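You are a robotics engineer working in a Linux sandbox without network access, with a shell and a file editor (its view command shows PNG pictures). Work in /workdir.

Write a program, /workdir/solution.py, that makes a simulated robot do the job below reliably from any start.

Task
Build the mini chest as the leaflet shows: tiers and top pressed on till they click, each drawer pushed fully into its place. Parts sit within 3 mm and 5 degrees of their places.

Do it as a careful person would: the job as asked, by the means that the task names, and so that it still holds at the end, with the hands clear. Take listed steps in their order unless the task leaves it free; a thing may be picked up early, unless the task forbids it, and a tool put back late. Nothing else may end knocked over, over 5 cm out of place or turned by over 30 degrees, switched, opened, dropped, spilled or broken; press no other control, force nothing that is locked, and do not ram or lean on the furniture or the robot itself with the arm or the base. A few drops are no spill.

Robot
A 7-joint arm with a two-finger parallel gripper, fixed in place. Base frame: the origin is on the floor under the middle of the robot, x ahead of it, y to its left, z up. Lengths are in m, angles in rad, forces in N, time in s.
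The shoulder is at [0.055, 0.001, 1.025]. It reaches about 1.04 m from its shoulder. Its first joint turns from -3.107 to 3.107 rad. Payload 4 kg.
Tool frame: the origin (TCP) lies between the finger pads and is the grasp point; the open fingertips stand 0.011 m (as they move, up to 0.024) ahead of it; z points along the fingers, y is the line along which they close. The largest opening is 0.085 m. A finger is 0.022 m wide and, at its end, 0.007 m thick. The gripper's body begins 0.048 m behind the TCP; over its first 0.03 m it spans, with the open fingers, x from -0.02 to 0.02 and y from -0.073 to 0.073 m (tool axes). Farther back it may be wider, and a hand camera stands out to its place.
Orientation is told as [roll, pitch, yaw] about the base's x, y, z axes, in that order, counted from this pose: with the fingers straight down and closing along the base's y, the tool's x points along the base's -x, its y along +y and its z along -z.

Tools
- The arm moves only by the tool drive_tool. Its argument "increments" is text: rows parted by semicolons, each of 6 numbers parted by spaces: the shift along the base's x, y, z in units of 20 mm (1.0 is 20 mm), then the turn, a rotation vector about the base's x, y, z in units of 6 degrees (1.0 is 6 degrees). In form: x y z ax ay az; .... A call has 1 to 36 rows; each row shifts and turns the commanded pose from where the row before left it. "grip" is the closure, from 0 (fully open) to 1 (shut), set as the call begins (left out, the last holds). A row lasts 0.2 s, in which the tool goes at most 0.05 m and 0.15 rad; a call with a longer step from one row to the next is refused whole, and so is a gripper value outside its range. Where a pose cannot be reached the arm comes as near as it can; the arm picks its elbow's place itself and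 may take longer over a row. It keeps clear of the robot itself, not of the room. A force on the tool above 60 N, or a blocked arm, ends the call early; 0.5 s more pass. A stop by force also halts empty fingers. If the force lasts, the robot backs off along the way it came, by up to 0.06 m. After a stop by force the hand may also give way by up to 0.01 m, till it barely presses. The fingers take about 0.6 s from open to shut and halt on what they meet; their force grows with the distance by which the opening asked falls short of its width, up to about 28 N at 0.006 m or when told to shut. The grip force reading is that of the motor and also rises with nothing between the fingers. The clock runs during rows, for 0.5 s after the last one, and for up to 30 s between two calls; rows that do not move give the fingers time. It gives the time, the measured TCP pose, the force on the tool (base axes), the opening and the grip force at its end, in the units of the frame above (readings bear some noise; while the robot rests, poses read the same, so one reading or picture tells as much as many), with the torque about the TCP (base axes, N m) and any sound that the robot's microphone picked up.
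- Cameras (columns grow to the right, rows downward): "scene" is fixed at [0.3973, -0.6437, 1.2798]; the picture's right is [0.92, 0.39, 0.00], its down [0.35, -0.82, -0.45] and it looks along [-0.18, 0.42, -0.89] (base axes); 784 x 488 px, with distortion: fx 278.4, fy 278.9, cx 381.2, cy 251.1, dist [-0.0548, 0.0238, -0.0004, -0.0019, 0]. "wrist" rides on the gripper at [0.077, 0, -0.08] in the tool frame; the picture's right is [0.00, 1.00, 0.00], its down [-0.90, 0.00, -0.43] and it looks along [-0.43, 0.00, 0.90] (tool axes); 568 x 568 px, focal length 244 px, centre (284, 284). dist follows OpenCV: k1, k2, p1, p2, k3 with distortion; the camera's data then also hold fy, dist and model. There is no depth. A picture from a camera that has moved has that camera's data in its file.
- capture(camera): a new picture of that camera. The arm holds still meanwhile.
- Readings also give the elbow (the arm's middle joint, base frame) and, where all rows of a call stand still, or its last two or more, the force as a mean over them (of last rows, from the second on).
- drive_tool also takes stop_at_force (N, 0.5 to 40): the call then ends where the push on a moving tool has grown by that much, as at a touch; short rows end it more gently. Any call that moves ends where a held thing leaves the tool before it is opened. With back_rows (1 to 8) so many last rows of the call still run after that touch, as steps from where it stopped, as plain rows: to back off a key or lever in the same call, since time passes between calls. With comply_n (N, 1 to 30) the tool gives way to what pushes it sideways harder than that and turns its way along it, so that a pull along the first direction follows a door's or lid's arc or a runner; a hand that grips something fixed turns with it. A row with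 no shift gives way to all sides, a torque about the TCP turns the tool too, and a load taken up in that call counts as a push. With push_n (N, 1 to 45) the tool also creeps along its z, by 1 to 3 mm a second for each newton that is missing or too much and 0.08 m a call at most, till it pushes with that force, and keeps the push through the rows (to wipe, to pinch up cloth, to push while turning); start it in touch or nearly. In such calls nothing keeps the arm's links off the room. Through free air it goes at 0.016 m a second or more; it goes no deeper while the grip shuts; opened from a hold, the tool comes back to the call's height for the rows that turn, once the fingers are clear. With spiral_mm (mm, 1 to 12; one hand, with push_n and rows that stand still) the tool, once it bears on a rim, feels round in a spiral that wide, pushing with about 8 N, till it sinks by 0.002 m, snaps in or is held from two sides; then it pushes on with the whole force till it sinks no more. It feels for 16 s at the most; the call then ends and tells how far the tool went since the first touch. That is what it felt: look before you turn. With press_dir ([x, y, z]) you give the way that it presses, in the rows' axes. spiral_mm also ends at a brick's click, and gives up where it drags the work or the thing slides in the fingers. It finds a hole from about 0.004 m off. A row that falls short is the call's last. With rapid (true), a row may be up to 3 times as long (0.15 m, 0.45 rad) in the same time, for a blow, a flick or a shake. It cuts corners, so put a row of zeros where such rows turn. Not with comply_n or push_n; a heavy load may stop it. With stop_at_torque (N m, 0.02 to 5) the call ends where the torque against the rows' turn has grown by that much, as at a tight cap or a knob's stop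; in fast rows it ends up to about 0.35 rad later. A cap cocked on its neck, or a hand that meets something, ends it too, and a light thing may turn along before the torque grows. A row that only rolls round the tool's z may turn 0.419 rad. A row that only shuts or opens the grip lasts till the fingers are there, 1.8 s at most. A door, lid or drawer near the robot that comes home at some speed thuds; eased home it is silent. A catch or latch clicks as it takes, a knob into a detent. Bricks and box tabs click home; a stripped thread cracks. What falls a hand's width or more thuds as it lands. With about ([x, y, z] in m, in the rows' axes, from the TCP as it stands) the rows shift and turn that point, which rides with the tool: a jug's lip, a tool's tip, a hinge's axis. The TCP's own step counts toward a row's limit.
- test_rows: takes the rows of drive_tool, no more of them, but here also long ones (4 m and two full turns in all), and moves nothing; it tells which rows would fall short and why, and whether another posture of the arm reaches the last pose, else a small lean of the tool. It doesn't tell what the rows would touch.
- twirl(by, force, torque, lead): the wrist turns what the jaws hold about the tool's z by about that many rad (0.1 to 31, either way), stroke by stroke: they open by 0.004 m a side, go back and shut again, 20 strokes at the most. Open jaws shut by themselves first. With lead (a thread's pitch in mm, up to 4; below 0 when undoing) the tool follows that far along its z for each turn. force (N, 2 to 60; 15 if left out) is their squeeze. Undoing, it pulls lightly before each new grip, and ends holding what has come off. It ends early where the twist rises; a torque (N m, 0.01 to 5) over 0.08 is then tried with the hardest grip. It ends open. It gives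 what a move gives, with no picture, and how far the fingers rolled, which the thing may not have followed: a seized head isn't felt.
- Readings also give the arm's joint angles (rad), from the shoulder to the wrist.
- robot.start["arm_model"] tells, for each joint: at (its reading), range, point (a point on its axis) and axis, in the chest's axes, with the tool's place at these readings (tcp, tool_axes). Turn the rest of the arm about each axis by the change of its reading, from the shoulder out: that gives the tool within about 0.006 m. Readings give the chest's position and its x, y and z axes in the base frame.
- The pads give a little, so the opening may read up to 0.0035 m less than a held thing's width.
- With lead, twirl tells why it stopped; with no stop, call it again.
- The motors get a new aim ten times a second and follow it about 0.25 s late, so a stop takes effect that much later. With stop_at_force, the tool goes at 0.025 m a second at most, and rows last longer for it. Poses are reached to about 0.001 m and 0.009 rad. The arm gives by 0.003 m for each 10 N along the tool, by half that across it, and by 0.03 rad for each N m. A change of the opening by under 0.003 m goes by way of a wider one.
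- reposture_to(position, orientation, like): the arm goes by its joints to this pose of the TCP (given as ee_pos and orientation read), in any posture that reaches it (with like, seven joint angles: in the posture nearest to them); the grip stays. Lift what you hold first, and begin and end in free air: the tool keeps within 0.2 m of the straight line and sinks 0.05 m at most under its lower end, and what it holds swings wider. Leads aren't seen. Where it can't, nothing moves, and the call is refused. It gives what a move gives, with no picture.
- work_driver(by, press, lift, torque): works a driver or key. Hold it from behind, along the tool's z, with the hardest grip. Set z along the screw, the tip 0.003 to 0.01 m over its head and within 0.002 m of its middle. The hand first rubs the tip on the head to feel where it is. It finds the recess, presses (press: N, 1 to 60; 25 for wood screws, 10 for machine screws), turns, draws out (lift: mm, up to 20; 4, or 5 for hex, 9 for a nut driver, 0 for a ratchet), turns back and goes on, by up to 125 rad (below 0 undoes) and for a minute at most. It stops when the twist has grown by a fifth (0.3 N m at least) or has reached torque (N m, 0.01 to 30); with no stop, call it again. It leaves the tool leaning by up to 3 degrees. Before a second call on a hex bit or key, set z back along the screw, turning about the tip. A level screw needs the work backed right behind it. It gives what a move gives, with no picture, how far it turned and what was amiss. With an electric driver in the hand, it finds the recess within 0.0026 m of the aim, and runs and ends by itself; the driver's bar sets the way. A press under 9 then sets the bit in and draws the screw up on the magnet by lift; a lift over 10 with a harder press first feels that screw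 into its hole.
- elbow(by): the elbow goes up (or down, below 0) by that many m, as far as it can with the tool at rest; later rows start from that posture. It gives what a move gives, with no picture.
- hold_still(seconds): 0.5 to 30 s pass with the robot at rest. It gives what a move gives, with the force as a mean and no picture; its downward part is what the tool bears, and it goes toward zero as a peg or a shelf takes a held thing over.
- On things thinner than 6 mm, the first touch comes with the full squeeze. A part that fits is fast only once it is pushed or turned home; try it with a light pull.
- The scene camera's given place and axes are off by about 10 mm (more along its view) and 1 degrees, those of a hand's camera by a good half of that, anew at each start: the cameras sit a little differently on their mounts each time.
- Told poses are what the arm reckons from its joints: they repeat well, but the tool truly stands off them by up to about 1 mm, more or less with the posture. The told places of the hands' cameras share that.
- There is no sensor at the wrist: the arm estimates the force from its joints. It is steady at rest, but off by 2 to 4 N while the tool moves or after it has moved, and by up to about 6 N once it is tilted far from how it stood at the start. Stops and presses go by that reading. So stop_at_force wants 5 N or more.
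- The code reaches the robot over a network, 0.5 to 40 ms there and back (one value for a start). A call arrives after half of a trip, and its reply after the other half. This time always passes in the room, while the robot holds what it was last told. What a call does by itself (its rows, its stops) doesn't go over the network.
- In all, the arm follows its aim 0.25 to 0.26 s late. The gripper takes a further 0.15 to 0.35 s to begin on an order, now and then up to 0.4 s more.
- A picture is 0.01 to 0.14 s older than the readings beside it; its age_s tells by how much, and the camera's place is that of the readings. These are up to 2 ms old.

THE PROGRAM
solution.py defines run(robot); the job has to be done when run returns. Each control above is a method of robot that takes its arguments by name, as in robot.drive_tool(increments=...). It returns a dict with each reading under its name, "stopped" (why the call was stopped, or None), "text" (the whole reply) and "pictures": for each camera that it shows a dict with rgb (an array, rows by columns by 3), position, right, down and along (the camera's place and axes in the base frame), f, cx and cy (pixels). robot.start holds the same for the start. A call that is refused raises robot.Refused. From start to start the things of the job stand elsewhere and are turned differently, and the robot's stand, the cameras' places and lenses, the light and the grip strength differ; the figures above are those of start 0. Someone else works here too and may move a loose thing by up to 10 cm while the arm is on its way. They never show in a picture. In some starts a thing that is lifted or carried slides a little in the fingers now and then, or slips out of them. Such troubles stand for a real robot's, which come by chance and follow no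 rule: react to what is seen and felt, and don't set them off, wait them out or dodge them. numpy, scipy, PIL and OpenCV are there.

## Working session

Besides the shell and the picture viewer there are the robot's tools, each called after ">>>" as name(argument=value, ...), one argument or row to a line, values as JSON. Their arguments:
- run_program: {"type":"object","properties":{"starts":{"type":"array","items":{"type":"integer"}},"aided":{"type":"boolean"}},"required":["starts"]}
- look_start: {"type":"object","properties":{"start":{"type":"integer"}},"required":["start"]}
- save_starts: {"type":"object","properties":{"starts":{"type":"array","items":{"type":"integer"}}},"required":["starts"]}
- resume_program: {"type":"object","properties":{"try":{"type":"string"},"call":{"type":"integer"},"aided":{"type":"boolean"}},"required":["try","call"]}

Start 0 reads:
time: 0.0
ee_pos: [-0.0627, -0.4557, 1.03]
orientation: [0.0, 0.0, 0.002]
ft_force: [0.0, 0.0, 0.0]
torque: [0.0, 0.0, 0.0]
finger_gap: 0.0851
grasp_force: 0.1
joint angles: [-1.775, 0.403, 0.096, 1.4, -0.038, 1.339, -1.269]
elbow: [0.0209, -0.1609, 1.4121]
chest position: [-0.0, 0.0001, 1.0248]
chest axes: [[1.0, 0.0004, 0.0], [-0.0004, 1.0, 0.0], [0.0, 0.0, 1.0]]
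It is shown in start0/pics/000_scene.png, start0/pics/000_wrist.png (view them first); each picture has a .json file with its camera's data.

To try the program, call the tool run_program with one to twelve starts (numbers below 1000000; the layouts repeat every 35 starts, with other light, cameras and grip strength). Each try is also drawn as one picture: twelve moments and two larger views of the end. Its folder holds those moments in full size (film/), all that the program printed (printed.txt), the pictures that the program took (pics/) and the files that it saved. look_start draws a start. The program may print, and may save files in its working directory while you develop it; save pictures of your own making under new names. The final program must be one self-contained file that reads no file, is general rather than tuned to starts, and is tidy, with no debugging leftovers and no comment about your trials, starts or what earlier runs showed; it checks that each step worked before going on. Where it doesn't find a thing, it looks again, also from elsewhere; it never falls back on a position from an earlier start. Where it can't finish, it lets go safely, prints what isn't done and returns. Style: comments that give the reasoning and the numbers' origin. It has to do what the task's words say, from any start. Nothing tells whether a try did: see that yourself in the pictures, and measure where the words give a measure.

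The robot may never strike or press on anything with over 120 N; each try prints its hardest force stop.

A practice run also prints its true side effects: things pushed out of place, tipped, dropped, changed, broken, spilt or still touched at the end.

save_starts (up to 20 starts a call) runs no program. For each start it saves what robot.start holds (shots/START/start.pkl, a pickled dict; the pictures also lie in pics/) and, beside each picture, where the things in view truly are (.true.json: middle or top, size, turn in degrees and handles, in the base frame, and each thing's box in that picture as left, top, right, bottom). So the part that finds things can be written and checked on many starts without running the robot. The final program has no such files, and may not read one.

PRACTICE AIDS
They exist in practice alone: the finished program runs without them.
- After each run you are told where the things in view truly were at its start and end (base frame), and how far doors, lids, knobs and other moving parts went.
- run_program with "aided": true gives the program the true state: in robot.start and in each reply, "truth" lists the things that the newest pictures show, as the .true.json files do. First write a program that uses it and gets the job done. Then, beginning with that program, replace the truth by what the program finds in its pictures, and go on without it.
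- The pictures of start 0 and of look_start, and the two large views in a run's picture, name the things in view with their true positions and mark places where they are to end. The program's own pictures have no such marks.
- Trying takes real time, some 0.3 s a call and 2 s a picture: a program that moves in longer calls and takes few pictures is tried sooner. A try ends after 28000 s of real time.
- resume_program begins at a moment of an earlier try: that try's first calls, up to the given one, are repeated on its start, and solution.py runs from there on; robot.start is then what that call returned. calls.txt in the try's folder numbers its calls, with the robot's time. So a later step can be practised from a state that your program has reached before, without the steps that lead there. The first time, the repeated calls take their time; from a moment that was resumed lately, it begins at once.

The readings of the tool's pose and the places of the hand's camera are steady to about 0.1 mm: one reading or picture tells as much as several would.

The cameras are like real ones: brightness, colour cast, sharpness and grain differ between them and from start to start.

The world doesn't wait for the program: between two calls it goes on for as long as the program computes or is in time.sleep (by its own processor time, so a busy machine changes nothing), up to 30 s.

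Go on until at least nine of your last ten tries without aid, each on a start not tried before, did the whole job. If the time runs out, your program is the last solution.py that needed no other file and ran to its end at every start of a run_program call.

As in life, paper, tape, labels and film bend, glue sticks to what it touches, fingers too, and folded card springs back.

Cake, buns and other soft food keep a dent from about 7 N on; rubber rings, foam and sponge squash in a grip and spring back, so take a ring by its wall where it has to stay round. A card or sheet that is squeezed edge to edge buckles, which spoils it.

```bash
cd /workdir; ls -laR . | head -50; cat start0/pics/*.json; nproc; free -g
```

```text
.:
total 16
drwxr-xr-x  4 agent agent 4096 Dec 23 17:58 .
drwxr-xr-x 22 root  root  4096 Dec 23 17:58 ..
drwxr-xr-x  2 agent agent 4096 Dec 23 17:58 pics
drwxr-xr-x  3 agent agent 4096 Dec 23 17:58 start0

./pics:
total 8
drwxr-xr-x 2 agent agent 4096 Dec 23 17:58 .
drwxr-xr-x 4 agent agent 4096 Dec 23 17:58 ..

./start0:
total 12
drwxr-xr-x 3 agent agent 4096 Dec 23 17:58 .
drwxr-xr-x 4 agent agent 4096 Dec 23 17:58 ..
drwxr-xr-x 2 agent agent 4096 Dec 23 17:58 pics

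./start0/pics:
total 1084
drwxr-xr-x 2 agent agent   4096 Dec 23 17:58 .
drwxr-xr-x 3 agent agent   4096 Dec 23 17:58 ..
-rw-r--r-- 1 agent agent    278 Jan  1  1970 000_scene.json
-rw-r--r-- 1 agent agent 576892 Jan  1  1970 000_scene.png
-rw-r--r-- 1 agent agent    199 Jan  1  1970 000_wrist.json
-rw-r--r-- 1 agent agent 514817 Jan  1  1970 000_wrist.png
{"position": [0.3973, -0.6437, 1.2798], "right": [0.9199, 0.3921, 0.0], "down": [0.3498, -0.8207, -0.4517], "along": [-0.1771, 0.4155, -0.8922], "f": 278.4, "cx": 381.2, "cy": 251.1, "fy": 278.9, "dist": [-0.0548, 0.0238, -0.0004, -0.0019, 0], "model": "radial", "age_s": 0.112}{"position": [-0.1392, -0.4552, 1.1092], "right": [-0.0023, 1.0, -0.0013], "down": [0.9022, 0.0026, 0.4314], "along": [0.4314, -0.0002, -0.9022], "f": 243.6, "cx": 284.0, "cy": 284.0, "age_s": 0.113}2
               total        used        free      shared  buff/cache   available
Mem:               3           0           3           0           0           3
Swap:              0           0           0
```

View /workdir/start0/pics/000_scene.png

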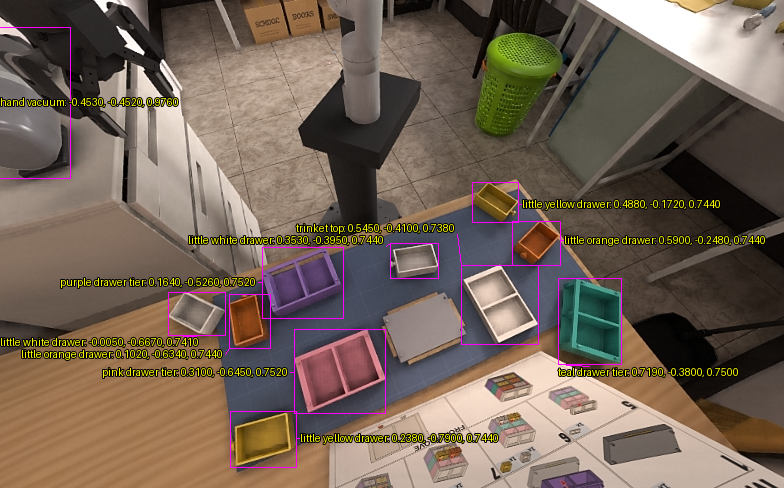

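View /workdir/start0/pics/000_wrist.png

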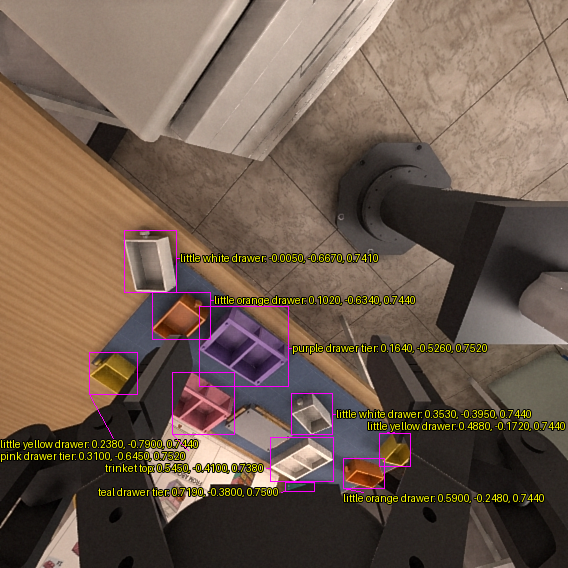

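>>> save_starts(
  starts=[0,1,2,3,4,5,6,7,8,9,10,11,12,13,14,15,16,17,18,19],
)

```text
shots/0: start.pkl, pics/000_scene.true.json, pics/000_wrist.true.json
shots/1: start.pkl, pics/000_scene.true.json, pics/000_wrist.true.json
shots/2: start.pkl, pics/000_scene.true.json, pics/000_wrist.true.json
shots/3: start.pkl, pics/000_scene.true.json, pics/000_wrist.true.json
shots/4: start.pkl, pics/000_scene.true.json, pics/000_wrist.true.json
shots/5: start.pkl, pics/000_scene.true.json, pics/000_wrist.true.json
shots/6: start.pkl, pics/000_scene.true.json, pics/000_wrist.true.json
shots/7: start.pkl, pics/000_scene.true.json, pics/000_wrist.true.json
shots/8: start.pkl, pics/000_scene.true.json, pics/000_wrist.true.json
shots/9: start.pkl, pics/000_scene.true.json, pics/000_wrist.true.json
shots/10: start.pkl, pics/000_scene.true.json, pics/000_wrist.true.json
shots/11: start.pkl, pics/000_scene.true.json, pics/000_wrist.true.json
shots/12: start.pkl, pics/000_scene.true.json, pics/000_wrist.true.json
shots/13: start.pkl, pics/000_scene.true.json, pics/000_wrist.true.json
shots/14: start.pkl, pics/000_scene.true.json, pics/000_wrist.true.json
shots/15: start.pkl, pics/000_scene.true.json, pics/000_wrist.true.json
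shots/16: start.pkl, pics/000_scene.true.json, pics/000_wrist.true.json
shots/17: start.pkl, pics/000_scene.true.json, pics/000_wrist.true.json
shots/18: start.pkl, pics/000_scene.true.json, pics/000_wrist.true.json
shots/19: start.pkl, pics/000_scene.true.json, pics/000_wrist.true.json
```

>>> look_start(
  start=1,
)

```text
time: 0.0
ee_pos: [0.4866, -0.2422, 1.0534]
orientation: [0.0, 0.0, 0.002]
ft_force: [0.0, 0.0, 0.0]
torque: [0.0, 0.0, 0.0]
finger_gap: 0.0853
grasp_force: 0.0
joint angles: [-0.157, 0.471, 0.604, 1.285, -0.262, 1.463, -2.403]
elbow: [0.2509, -0.0371, 1.3982]
chest position: [0.0, 0.0001, 1.0249]
chest axes: [[1.0, 0.0004, 0.0], [-0.0004, 1.0, 0.0], [0.0, 0.0, 1.0]]
pictures: runs/002_start1/pics/000_scene.png, runs/002_start1/pics/000_wrist.png
```

```bash
cd /workdir; ls -R shots/0; cat shots/0/pics/000_scene.true.json; echo; python3 -c "
import pickle
d=pickle.load(open('shots/0/start.pkl','rb'))
for k,v in d.items():
    if k=='pictures':
        for c,p in v.items():
            print(c,{a:(b if a!='rgb' else b.shape) for a,b in p.items()})
    else: print(k,v)
"; python3 -c "import cv2, scipy, numpy, sys; print(cv2.__version__, scipy.__version__, numpy.__version__, sys.version)"; pip list 2>/dev/null
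```

```text
shots/0:
pics
start.pkl

shots/0/pics:
000_scene.json
000_scene.png
000_scene.true.json
000_wrist.json
000_wrist.png
000_wrist.true.json
{"time_s": 0.0, "things": [{"name": "little yellow drawer", "centre": [0.238, -0.79, 0.744], "size": [0.054, 0.096, 0.03], "yaw": -52.0, "tilt": 0, "foot_top_z": [0.729, 0.759], "box": [230, 411, 296, 467]}, {"name": "little white drawer", "centre": [0.353, -0.395, 0.744], "size": [0.054, 0.096, 0.03], "yaw": -57.0, "tilt": 0, "foot_top_z": [0.729, 0.759], "box": [390, 243, 438, 278]}, {"name": "little orange drawer", "centre": [0.59, -0.248, 0.744], "size": [0.054, 0.096, 0.03], "yaw": -25.0, "tilt": 0, "foot_top_z": [0.729, 0.759], "box": [512, 221, 560, 265]}, {"name": "little yellow drawer", "centre": [0.488, -0.172, 0.744], "size": [0.054, 0.096, 0.03], "yaw": 70.0, "tilt": 0, "foot_top_z": [0.729, 0.759], "box": [472, 182, 518, 222]}, {"name": "little white drawer", "centre": [-0.005, -0.667, 0.741], "size": [0.054, 0.096, 0.03], "yaw": -90.0, "tilt": 7, "foot_top_z": [0.719, 0.762], "box": [168, 292, 225, 335]}, {"name": "little orange drawer", "centre": [0.102, -0.634, 0.744], "size": [0.054, 0.096, 0.03], "yaw": -136.0, "tilt": 0, "foot_top_z": [0.729, 0.759], "box": [229, 294, 270, 348]}, {"name": "purple drawer tier", "centre": [0.164, -0.526, 0.752], "size": [0.136, 0.09, 0.046], "yaw": -132.0, "tilt": 0, "foot_top_z": [0.729, 0.775], "box": [262, 247, 343, 318]}, {"name": "teal drawer tier", "centre": [0.719, -0.38, 0.75], "size": [0.136, 0.09, 0.046], "yaw": -86.0, "tilt": 5, "foot_top_z": [0.72, 0.781], "box": [558, 278, 621, 364]}, {"name": "pink drawer tier", "centre": [0.31, -0.645, 0.752], "size": [0.136, 0.09, 0.046], "yaw": -135.0, "tilt": 0, "foot_top_z": [0.729, 0.775], "box": [294, 329, 385, 413]}, {"name":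 "trinket top", "centre": [0.545, -0.41, 0.738], "size": [0.136, 0.09, 0.018], "yaw": -45.0, "tilt": 0, "foot_top_z": [0.729, 0.747], "box": [461, 265, 538, 344]}, {"name": "hand vacuum", "centre": [-0.453, -0.452, 0.976], "size": [0.381, 0.104, 0.154], "yaw": -37.0, "tilt": 1, "foot_top_z": [0.896, 1.056], "handles": [[-0.354, -0.526, 1.038]], "box": [-55, 27, 70, 178]}]}
stopped None
text time: 0.0
ee_pos: [-0.0627, -0.4557, 1.03]
orientation: [0.0, 0.0, 0.002]
ft_force: [0.0, 0.0, 0.0]
torque: [0.0, 0.0, 0.0]
finger_gap: 0.0851
grasp_force: 0.1
joint angles: [-1.775, 0.403, 0.096, 1.4, -0.038, 1.339, -1.269]
elbow: [0.0209, -0.1609, 1.4121]
chest position: [-0.0, 0.0001, 1.0248]
chest axes: [[1.0, 0.0004, 0.0], [-0.0004, 1.0, 0.0], [0.0, 0.0, 1.0]]
time 0.0
ee_pos [-0.0627, -0.4557, 1.03]
orientation [0.0, 0.0, 0.002]
ft_force [0.0, 0.0, 0.0]
torque [0.0, 0.0, 0.0]
finger_gap 0.0851
grasp_force 0.1
joint angles [-1.775, 0.403, 0.096, 1.4, -0.038, 1.339, -1.269]
elbow [0.0209, -0.1609, 1.4121]
chest position [-0.0, 0.0001, 1.0248]
chest axes [[1.0, 0.0004, 0.0], [-0.0004, 1.0, 0.0], [0.0, 0.0, 1.0]]
scene {'position': array([ 0.3973, -0.6437,  1.2798]), 'right': array([0.9199, 0.3921, 0.    ]), 'down': array([ 0.3498, -0.8207, -0.4517]), 'along': array([-0.1771,  0.4155, -0.8922]), 'f': 278.4, 'cx': 381.2, 'cy': 251.1, 'fy': 278.9, 'dist': array([-0.0548,  0.0238, -0.0004, -0.0019,  0.    ]), 'model': 'radial', 'age_s': 0.112, 'rgb': (488, 784, 3)}
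wrist {'position': array([-0.1392, -0.4552,  1.1092]), 'right': array([-0.0023,  1.    , -0.0013]), 'down': array([0.9022, 0.0026, 0.4314]), 'along': array([ 4.314e-01, -2.000e-04, -9.022e-01]), 'f': 243.6, 'cx': 284.0, 'cy': 284.0, 'age_s': 0.113, 'rgb': (568, 568, 3)}
arm_model {'at': [-1.77448, 0.40369, 0.09547, 1.39993, -0.0384, 1.33937, -1.26955], 'range': [[-3.05433, 3.05433], [-2.19911, 2.19911], [-3.05433, 3.05433], [0.03491, 2.53073], [-3.05433, 3.05433], [-2.04204, 2.04204], [-3.05433, 3.05433]], 'point': [[0.06, 0.0, -0.1284], [0.0547, 0.0011, 0.0], [0.0318, -0.0785, 0.1935], [0.0212, -0.1613, 0.3867], [-0.0328, -0.3569, 0.3388], [-0.0631, -0.4555, 0.3145], [-0.063, -0.4556, 0.1471]], 'axis': [[0.0, 0.0, 1.0], [0.9793, -0.2023, 0.0], [0.0795, 0.3847, -0.9196], [0.9571, -0.2873, -0.0374], [0.288, 0.9299, 0.2289], [0.9552, -0.2959, 0.0], [0.0002, 0.0004, 1.0]], 'slides': [False, False, False, False, False, False, False], 'tcp': [-0.063, -0.4557, 0.005], 'tool_axes': [[-1.0, -0.0009, 0.0002], [-0.0009, 1.0, -0.0004], [-0.0002, -0.0004, -1.0]]}
4.12.0 1.16.1 2.3.5 3.13.15 (main, Aug  5 2026, 12:25:43) [GCC 15.3.0]
```

View /workdir/runs/002_start1/pics/000_scene.png

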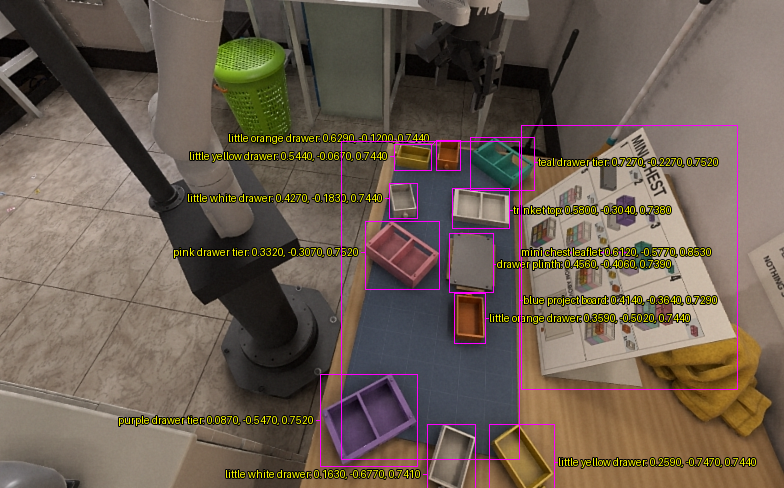

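>>> save_starts(
  starts=[20,21,22,23,24,25,26,27,28,29,30,31,32,33,34],
)

```text
shots/20: start.pkl, pics/000_scene.true.json, pics/000_wrist.true.json
shots/21: start.pkl, pics/000_scene.true.json, pics/000_wrist.true.json
shots/22: start.pkl, pics/000_scene.true.json, pics/000_wrist.true.json
shots/23: start.pkl, pics/000_scene.true.json, pics/000_wrist.true.json
shots/24: start.pkl, pics/000_scene.true.json, pics/000_wrist.true.json
shots/25: start.pkl, pics/000_scene.true.json, pics/000_wrist.true.json
shots/26: start.pkl, pics/000_scene.true.json, pics/000_wrist.true.json
shots/27: start.pkl, pics/000_scene.true.json, pics/000_wrist.true.json
shots/28: start.pkl, pics/000_scene.true.json, pics/000_wrist.true.json
shots/29: start.pkl, pics/000_scene.true.json, pics/000_wrist.true.json
shots/30: start.pkl, pics/000_scene.true.json, pics/000_wrist.true.json
shots/31: start.pkl, pics/000_scene.true.json, pics/000_wrist.true.json
shots/32: start.pkl, pics/000_scene.true.json, pics/000_wrist.true.json
shots/33: start.pkl, pics/000_scene.true.json, pics/000_wrist.true.json
shots/34: start.pkl, pics/000_scene.true.json, pics/000_wrist.true.json
```

```bash
cd /workdir; mkdir -p dev; cat > dev/sheet.py <<'E'
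import pickle, cv2, numpy as np, sys
for g in range(6):
    ims=[]
    for s in range(g*6,min(35,g*6+6)):
        d=pickle.load(open(f'shots/{s}/start.pkl','rb'))
        im=d['pictures']['scene']['rgb'][:,:,::-1].copy()
        im=cv2.resize(im,(784,488))
        cv2.putText(im,str(s),(10,30),0,1,(0,255,255),2)
        ims.append(im)
    while len(ims)<6: ims.append(np.zeros_like(ims[0]))
    cv2.imwrite(f'dev/sheet{g}.jpg',np.vstack([np.hstack(ims[i:i+2]) for i in (0,2,4)]))
E
python3 dev/sheet.py; python3 - <<'E'
import json,pickle
for s in range(35):
    d=pickle.load(open(f'shots/{s}/start.pkl','rb'))
    th={}
    L=[]
    for c in ('scene','wrist'):
        for t in json.load(open(f'shots/{s}/pics/000_{c}.true.json'))['things']:
            th[(t['name'],tuple(t['centre']))]=t
    print(s,d['ee_pos'],d['pictures']['scene']['position'],d['pictures']['scene']['rgb'].shape,d['pictures']['scene']['f'],d['pictures']['wrist']['rgb'].shape,d['pictures']['wrist']['f'], d['chest position'])
    if s<4:
      for t in sorted(th.values(),key=lambda t:t['name']):
        print('   ',{k:v for k,v in t.items() if k!='box'})
E
```

```text
0 [-0.0627, -0.4557, 1.03] [ 0.3973 -0.6437  1.2798] (488, 784, 3) 278.4 (568, 568, 3) 243.6 [-0.0, 0.0001, 1.0248]
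    {'name': 'hand vacuum', 'centre': [-0.453, -0.452, 0.976], 'size': [0.381, 0.104, 0.154], 'yaw': -37.0, 'tilt': 1, 'foot_top_z': [0.896, 1.056], 'handles': [[-0.354, -0.526, 1.038]]}
    {'name': 'little orange drawer', 'centre': [0.59, -0.248, 0.744], 'size': [0.054, 0.096, 0.03], 'yaw': -25.0, 'tilt': 0, 'foot_top_z': [0.729, 0.759]}
    {'name': 'little orange drawer', 'centre': [0.102, -0.634, 0.744], 'size': [0.054, 0.096, 0.03], 'yaw': -136.0, 'tilt': 0, 'foot_top_z': [0.729, 0.759]}
    {'name': 'little white drawer', 'centre': [0.353, -0.395, 0.744], 'size': [0.054, 0.096, 0.03], 'yaw': -57.0, 'tilt': 0, 'foot_top_z': [0.729, 0.759]}
    {'name': 'little white drawer', 'centre': [-0.005, -0.667, 0.741], 'size': [0.054, 0.096, 0.03], 'yaw': -90.0, 'tilt': 7, 'foot_top_z': [0.719, 0.762]}
    {'name': 'little yellow drawer', 'centre': [0.238, -0.79, 0.744], 'size': [0.054, 0.096, 0.03], 'yaw': -52.0, 'tilt': 0, 'foot_top_z': [0.729, 0.759]}
    {'name': 'little yellow drawer', 'centre': [0.488, -0.172, 0.744], 'size': [0.054, 0.096, 0.03], 'yaw': 70.0, 'tilt': 0, 'foot_top_z': [0.729, 0.759]}
    {'name': 'pink drawer tier', 'centre': [0.31, -0.645, 0.752], 'size': [0.136, 0.09, 0.046], 'yaw': -135.0, 'tilt': 0, 'foot_top_z': [0.729, 0.775]}
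    {'name': 'purple drawer tier', 'centre': [0.164, -0.526, 0.752], 'size': [0.136, 0.09, 0.046], 'yaw': -132.0, 'tilt': 0, 'foot_top_z': [0.729, 0.775]}
    {'name': 'teal drawer tier', 'centre': [0.719, -0.38, 0.75], 'size': [0.136, 0.09, 0.046], 'yaw': -86.0, 'tilt': 5, 'foot_top_z': [0.72, 0.781]}
    {'name': 'trinket top', 'centre': [0.545, -0.41, 0.738], 'size': [0.136, 0.09, 0.018], 'yaw': -45.0, 'tilt': 0, 'foot_top_z': [0.729, 0.747]}
1 [0.4866, -0.2422, 1.0534] [ 0.0547 -0.6432  1.4401] (488, 784, 3) 354.9 (568, 568, 3) 243.6 [0.0, 0.0001, 1.0249]
    {'name': 'blue project board', 'centre': [0.414, -0.364, 0.729], 'size': [0.76, 0.32, 0.018], 'yaw': -135.0, 'tilt': 0, 'foot_top_z': [0.72, 0.738]}
    {'name': 'drawer plinth', 'centre': [0.456, -0.406, 0.739], 'size': [0.136, 0.09, 0.02], 'yaw': -135.0, 'tilt': 0, 'foot_top_z': [0.729, 0.749]}
    {'name': 'little orange drawer', 'centre': [0.629, -0.12, 0.744], 'size': [0.054, 0.096, 0.03], 'yaw': -45.0, 'tilt': 0, 'foot_top_z': [0.729, 0.759]}
    {'name': 'little orange drawer', 'centre': [0.359, -0.502, 0.744], 'size': [0.054, 0.096, 0.03], 'yaw': 139.0, 'tilt': 0, 'foot_top_z': [0.729, 0.759]}
    {'name': 'little white drawer', 'centre': [0.427, -0.183, 0.744], 'size': [0.054, 0.096, 0.03], 'yaw': -28.0, 'tilt': 0, 'foot_top_z': [0.729, 0.759]}
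    {'name': 'little white drawer', 'centre': [0.163, -0.677, 0.741], 'size': [0.054, 0.096, 0.03], 'yaw': -56.0, 'tilt': 9, 'foot_top_z': [0.718, 0.765]}
    {'name': 'little yellow drawer', 'centre': [0.259, -0.747, 0.744], 'size': [0.054, 0.096, 0.03], 'yaw': -5.0, 'tilt': 0, 'foot_top_z': [0.729, 0.76]}
    {'name': 'little yellow drawer', 'centre': [0.544, -0.067, 0.744], 'size': [0.054, 0.096, 0.03], 'yaw': -138.0, 'tilt': 0, 'foot_top_z': [0.729, 0.759]}
    {'name': 'mini chest leaflet', 'centre': [0.612, -0.577, 0.853], 'size': [0.42, 0.193, 0.265], 'yaw': -131.0, 'tilt': 0, 'foot_top_z': [0.72, 0.985]}
    {'name': 'pink drawer tier', 'centre': [0.332, -0.307, 0.752], 'size': [0.136, 0.09, 0.046], 'yaw': 104.0, 'tilt': 0, 'foot_top_z': [0.729, 0.775]}
    {'name': 'purple drawer tier', 'centre': [0.087, -0.547, 0.752], 'size': [0.136, 0.09, 0.046], 'yaw': -7.0, 'tilt': 0, 'foot_top_z': [0.729, 0.775]}
    {'name': 'teal drawer tier', 'centre': [0.727, -0.227, 0.752], 'size': [0.136, 0.09, 0.046], 'yaw': 95.0, 'tilt': 0, 'foot_top_z': [0.729, 0.775]}
    {'name': 'trinket top', 'centre': [0.58, -0.304, 0.738], 'size': [0.136, 0.09, 0.018], 'yaw': -45.0, 'tilt': 0, 'foot_top_z': [0.729, 0.747]}
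2 [0.5009, -0.211, 1.0498] [ 0.2252 -0.6459  1.4396] (488, 784, 3) 340.7 (568, 568, 3) 243.6 [0.0, -0.0, 1.0251]
    {'name': 'blue project board', 'centre': [0.484, -0.435, 0.729], 'size': [0.76, 0.32, 0.018], 'yaw': -135.0, 'tilt': 0, 'foot_top_z': [0.72, 0.738]}
    {'name': 'drawer plinth', 'centre': [0.527, -0.477, 0.739], 'size': [0.136, 0.09, 0.02], 'yaw': -135.0, 'tilt': 0, 'foot_top_z': [0.729, 0.749]}
    {'name': 'little orange drawer', 'centre': [0.679, -0.202, 0.744], 'size': [0.054, 0.096, 0.03], 'yaw': -24.0, 'tilt': 0, 'foot_top_z': [0.729, 0.759]}
    {'name': 'little orange drawer', 'centre': [0.425, -0.621, 0.744], 'size': [0.054, 0.096, 0.03], 'yaw': 145.0, 'tilt': 0, 'foot_top_z': [0.729, 0.759]}
    {'name': 'little white drawer', 'centre': [0.507, -0.227, 0.744], 'size': [0.054, 0.096, 0.03], 'yaw': -146.0, 'tilt': 0, 'foot_top_z': [0.729, 0.759]}
    {'name': 'little white drawer', 'centre': [0.254, -0.64, 0.744], 'size': [0.054, 0.096, 0.03], 'yaw': 123.0, 'tilt': 0, 'foot_top_z': [0.729, 0.759]}
    {'name': 'little yellow drawer', 'centre': [0.285, -0.821, 0.74], 'size': [0.054, 0.096, 0.03], 'yaw': 20.0, 'tilt': 7, 'foot_top_z': [0.719, 0.761]}
    {'name': 'little yellow drawer', 'centre': [0.608, -0.077, 0.743], 'size': [0.054, 0.096, 0.03], 'yaw': 137.0, 'tilt': 18, 'foot_top_z': [0.72, 0.767]}
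    {'name': 'pink drawer tier', 'centre': [0.423, -0.324, 0.752], 'size': [0.136, 0.09, 0.046], 'yaw': -157.0, 'tilt': 0, 'foot_top_z': [0.729, 0.775]}
    {'name': 'purple drawer tier', 'centre': [0.279, -0.474, 0.752], 'size': [0.136, 0.09, 0.046], 'yaw': -32.0, 'tilt': 0, 'foot_top_z': [0.729, 0.775]}
    {'name': 'teal drawer tier', 'centre': [0.766, -0.281, 0.752], 'size': [0.136, 0.09, 0.046], 'yaw': -135.0, 'tilt': 0, 'foot_top_z': [0.729, 0.775]}
    {'name': 'trinket top', 'centre': [0.651, -0.375, 0.738], 'size': [0.136, 0.09, 0.018], 'yaw': -45.0, 'tilt': 0, 'foot_top_z': [0.729, 0.747]}
3 [0.47, -0.2729, 1.0408] [ 0.3983 -0.6437  1.2664] (488, 784, 3) 278.4 (568, 568, 3) 243.6 [-0.0001, 0.0001, 1.0249]
    {'name': 'blue project board', 'centre': [0.378, -0.399, 0.729], 'size': [0.76, 0.32, 0.018], 'yaw': -135.0, 'tilt': 0, 'foot_top_z': [0.72, 0.738]}
    {'name': 'drawer plinth', 'centre': [0.421, -0.442, 0.739], 'size': [0.136, 0.09, 0.02], 'yaw': -135.0, 'tilt': 0, 'foot_top_z': [0.729, 0.749]}
    {'name': 'little orange drawer', 'centre': [0.61, -0.221, 0.744], 'size': [0.054, 0.096, 0.03], 'yaw': -27.0, 'tilt': 0, 'foot_top_z': [0.729, 0.759]}
    {'name': 'little orange drawer', 'centre': [0.179, -0.691, 0.744], 'size': [0.054, 0.096, 0.03], 'yaw': 134.0, 'tilt': 0, 'foot_top_z': [0.729, 0.759]}
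    {'name': 'little white drawer', 'centre': [0.381, -0.259, 0.744], 'size': [0.054, 0.096, 0.03], 'yaw': -114.0, 'tilt': 0, 'foot_top_z': [0.729, 0.759]}
    {'name': 'little white drawer', 'centre': [0.015, -0.612, 0.741], 'size': [0.054, 0.096, 0.03], 'yaw': 126.0, 'tilt': 7, 'foot_top_z': [0.72, 0.762]}
    {'name': 'little yellow drawer', 'centre': [0.267, -0.746, 0.743], 'size': [0.054, 0.096, 0.03], 'yaw': 174.0, 'tilt': 10, 'foot_top_z': [0.72, 0.767]}
    {'name': 'little yellow drawer', 'centre': [0.537, -0.066, 0.744], 'size': [0.054, 0.096, 0.03], 'yaw': -37.0, 'tilt': 0, 'foot_top_z': [0.729, 0.759]}
    {'name': 'mini chest leaflet', 'centre': [0.577, -0.616, 0.853], 'size': [0.42, 0.193, 0.265], 'yaw': -132.0, 'tilt': 0, 'foot_top_z': [0.72, 0.985]}
    {'name': 'pink drawer tier', 'centre': [0.29, -0.602, 0.752], 'size': [0.136, 0.09, 0.046], 'yaw': -42.0, 'tilt': 0, 'foot_top_z': [0.729, 0.775]}
    {'name': 'purple drawer tier', 'centre': [0.207, -0.472, 0.752], 'size': [0.136, 0.09, 0.046], 'yaw': -135.0, 'tilt': 0, 'foot_top_z': [0.729, 0.775]}
    {'name': 'teal drawer tier', 'centre': [0.733, -0.316, 0.749], 'size': [0.136, 0.09, 0.046], 'yaw': -156.0, 'tilt': 5, 'foot_top_z': [0.72, 0.778]}
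    {'name': 'trinket top', 'centre': [0.545, -0.339, 0.738], 'size': [0.136, 0.09, 0.018], 'yaw': -45.0, 'tilt': 0, 'foot_top_z': [0.729, 0.747]}
4 [0.1324, -0.4398, 0.9708] [ 0.3999 -0.4983  1.451 ] (488, 784, 3) 332.2 (568, 568, 3) 243.6 [-0.0001, -0.0003, 1.0249]
5 [0.0122, -0.3765, 1.0758] [ 0.2167 -0.4986  1.4519] (488, 784, 3) 314.7 (568, 568, 3) 243.6 [0.0002, -0.0001, 1.0248]
6 [0.5371, 0.0839, 0.9836] [ 0.409  -0.6436  1.2825] (488, 784, 3) 281.1 (568, 568, 3) 243.6 [0.0001, -0.0, 1.0247]
7 [-0.0041, -0.4874, 0.9961] [ 0.2157 -0.6451  1.4529] (488, 784, 3) 344.5 (568, 568, 3) 243.6 [-0.0, -0.0001, 1.0248]
8 [-0.0723, -0.4124, 1.074] [ 0.2173 -0.6479  1.4513] (488, 784, 3) 278.4 (568, 568, 3) 243.6 [-0.0001, 0.0, 1.0247]
9 [0.2729, -0.3702, 1.0105] [ 0.3985 -0.6466  1.4253] (488, 784, 3) 399.1 (568, 568, 3) 243.6 [0.0, 0.0001, 1.0247]
10 [0.14, -0.4381, 0.9962] [ 0.3977 -0.6468  1.4381] (488, 784, 3) 354.6 (568, 568, 3) 243.6 [0.0, -0.0001, 1.0247]
11 [0.5313, -0.1108, 0.9693] [0.0552 0.4905 1.4428] (488, 784, 3) 416.1 (568, 568, 3) 243.6 [0.0001, 0.0, 1.0248]
12 [0.2671, -0.3743, 1.0247] [0.3937 0.4903 1.2962] (488, 784, 3) 302.1 (568, 568, 3) 243.6 [-0.0001, 0.0, 1.0247]
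13 [-0.034, -0.4588, 0.9978] [0.4062 0.4876 1.2873] (488, 784, 3) 321.4 (568, 568, 3) 243.6 [0.0001, -0.0002, 1.0249]
14 [0.4275, -0.229, 0.9824] [ 0.0569 -0.6492  1.4393] (488, 784, 3) 331.6 (568, 568, 3) 243.6 [-0.0001, 0.0001, 1.0249]
15 [-0.0819, -0.4593, 1.0228] [ 0.217  -0.4981  1.4514] (488, 784, 3) 278.4 (568, 568, 3) 243.6 [0.0003, 0.0, 1.0248]
16 [-0.068, -0.4548, 1.0128] [ 0.0547 -0.6495  1.4516] (488, 784, 3) 332.5 (568, 568, 3) 243.6 [0.0, 0.0, 1.0247]
17 [0.2905, -0.4286, 0.9949] [0.3964 0.4901 1.2957] (488, 784, 3) 317.3 (568, 568, 3) 243.6 [0.0, 0.0001, 1.0248]
18 [-0.041, -0.4579, 0.977] [ 0.3983 -0.6481  1.4384] (488, 784, 3) 278.4 (568, 568, 3) 243.6 [-0.0001, 0.0002, 1.0249]
19 [0.4574, -0.045, 1.0349] [0.0563 0.5037 1.2667] (488, 784, 3) 278.4 (568, 568, 3) 243.6 [0.0, 0.0001, 1.0249]
20 [0.1, -0.4485, 0.9976] [ 0.4022 -0.4958  1.4516] (488, 784, 3) 297.9 (568, 568, 3) 243.6 [0.0, 0.0001, 1.0248]
21 [0.3305, -0.3202, 1.0548] [ 0.058  -0.6521  1.2807] (488, 784, 3) 278.4 (568, 568, 3) 243.6 [-0.0001, -0.0001, 1.025]
22 [0.2804, -0.3645, 0.9742] [0.3944 0.4878 1.273 ] (488, 784, 3) 396.4 (568, 568, 3) 243.6 [-0.0003, -0.0001, 1.0247]
23 [0.4346, -0.1506, 1.0733] [ 0.2211 -0.4963  1.4381] (488, 784, 3) 278.4 (568, 568, 3) 243.6 [0.0, -0.0001, 1.0249]
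24 [0.4382, 0.141, 1.0668] [ 0.2221 -0.6387  1.2835] (488, 784, 3) 341.7 (568, 568, 3) 243.6 [0.0001, -0.0001, 1.0249]
25 [-0.0124, -0.4596, 0.9875] [ 0.3961 -0.4971  1.4522] (488, 784, 3) 339.4 (568, 568, 3) 243.6 [-0.0001, 0.0, 1.0248]
26 [0.491, -0.1248, 0.9819] [ 0.0573 -0.4954  1.2941] (488, 784, 3) 334.2 (568, 568, 3) 243.6 [0.0002, -0.0001, 1.0249]
27 [0.0473, -0.3734, 1.0692] [ 0.2217 -0.4945  1.4521] (488, 784, 3) 278.4 (568, 568, 3) 243.6 [-0.0, -0.0001, 1.0248]
28 [0.5275, -0.1329, 0.9885] [ 0.2265 -0.504   1.267 ] (488, 784, 3) 278.4 (568, 568, 3) 243.6 [0.0, -0.0, 1.0246]
29 [0.3822, -0.3121, 1.0529] [ 0.4014 -0.4978  1.4251] (488, 784, 3) 373.3 (568, 568, 3) 243.6 [-0.0002, -0.0, 1.0246]
30 [0.4593, -0.0236, 1.051] [ 0.2286 -0.6422  1.2963] (488, 784, 3) 407.4 (568, 568, 3) 243.6 [-0.0002, -0.0001, 1.0249]
31 [0.3341, -0.3715, 0.9877] [ 0.2291 -0.6503  1.2812] (488, 784, 3) 278.4 (568, 568, 3) 243.6 [-0.0001, 0.0001, 1.0249]
32 [0.4451, -0.31, 1.002] [ 0.3934 -0.6449  1.4402] (488, 784, 3) 302.5 (568, 568, 3) 243.6 [0.0, -0.0001, 1.0249]
33 [0.1875, -0.4198, 1.0147] [ 0.3984 -0.4965  1.2782] (488, 784, 3) 384.9 (568, 568, 3) 243.6 [-0.0, 0.0001, 1.0249]
34 [0.4923, -0.2323, 1.0108] [0.4054 0.4896 1.4438] (488, 784, 3) 399.5 (568, 568, 3) 243.6 [0.0, 0.0001, 1.0249]
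```

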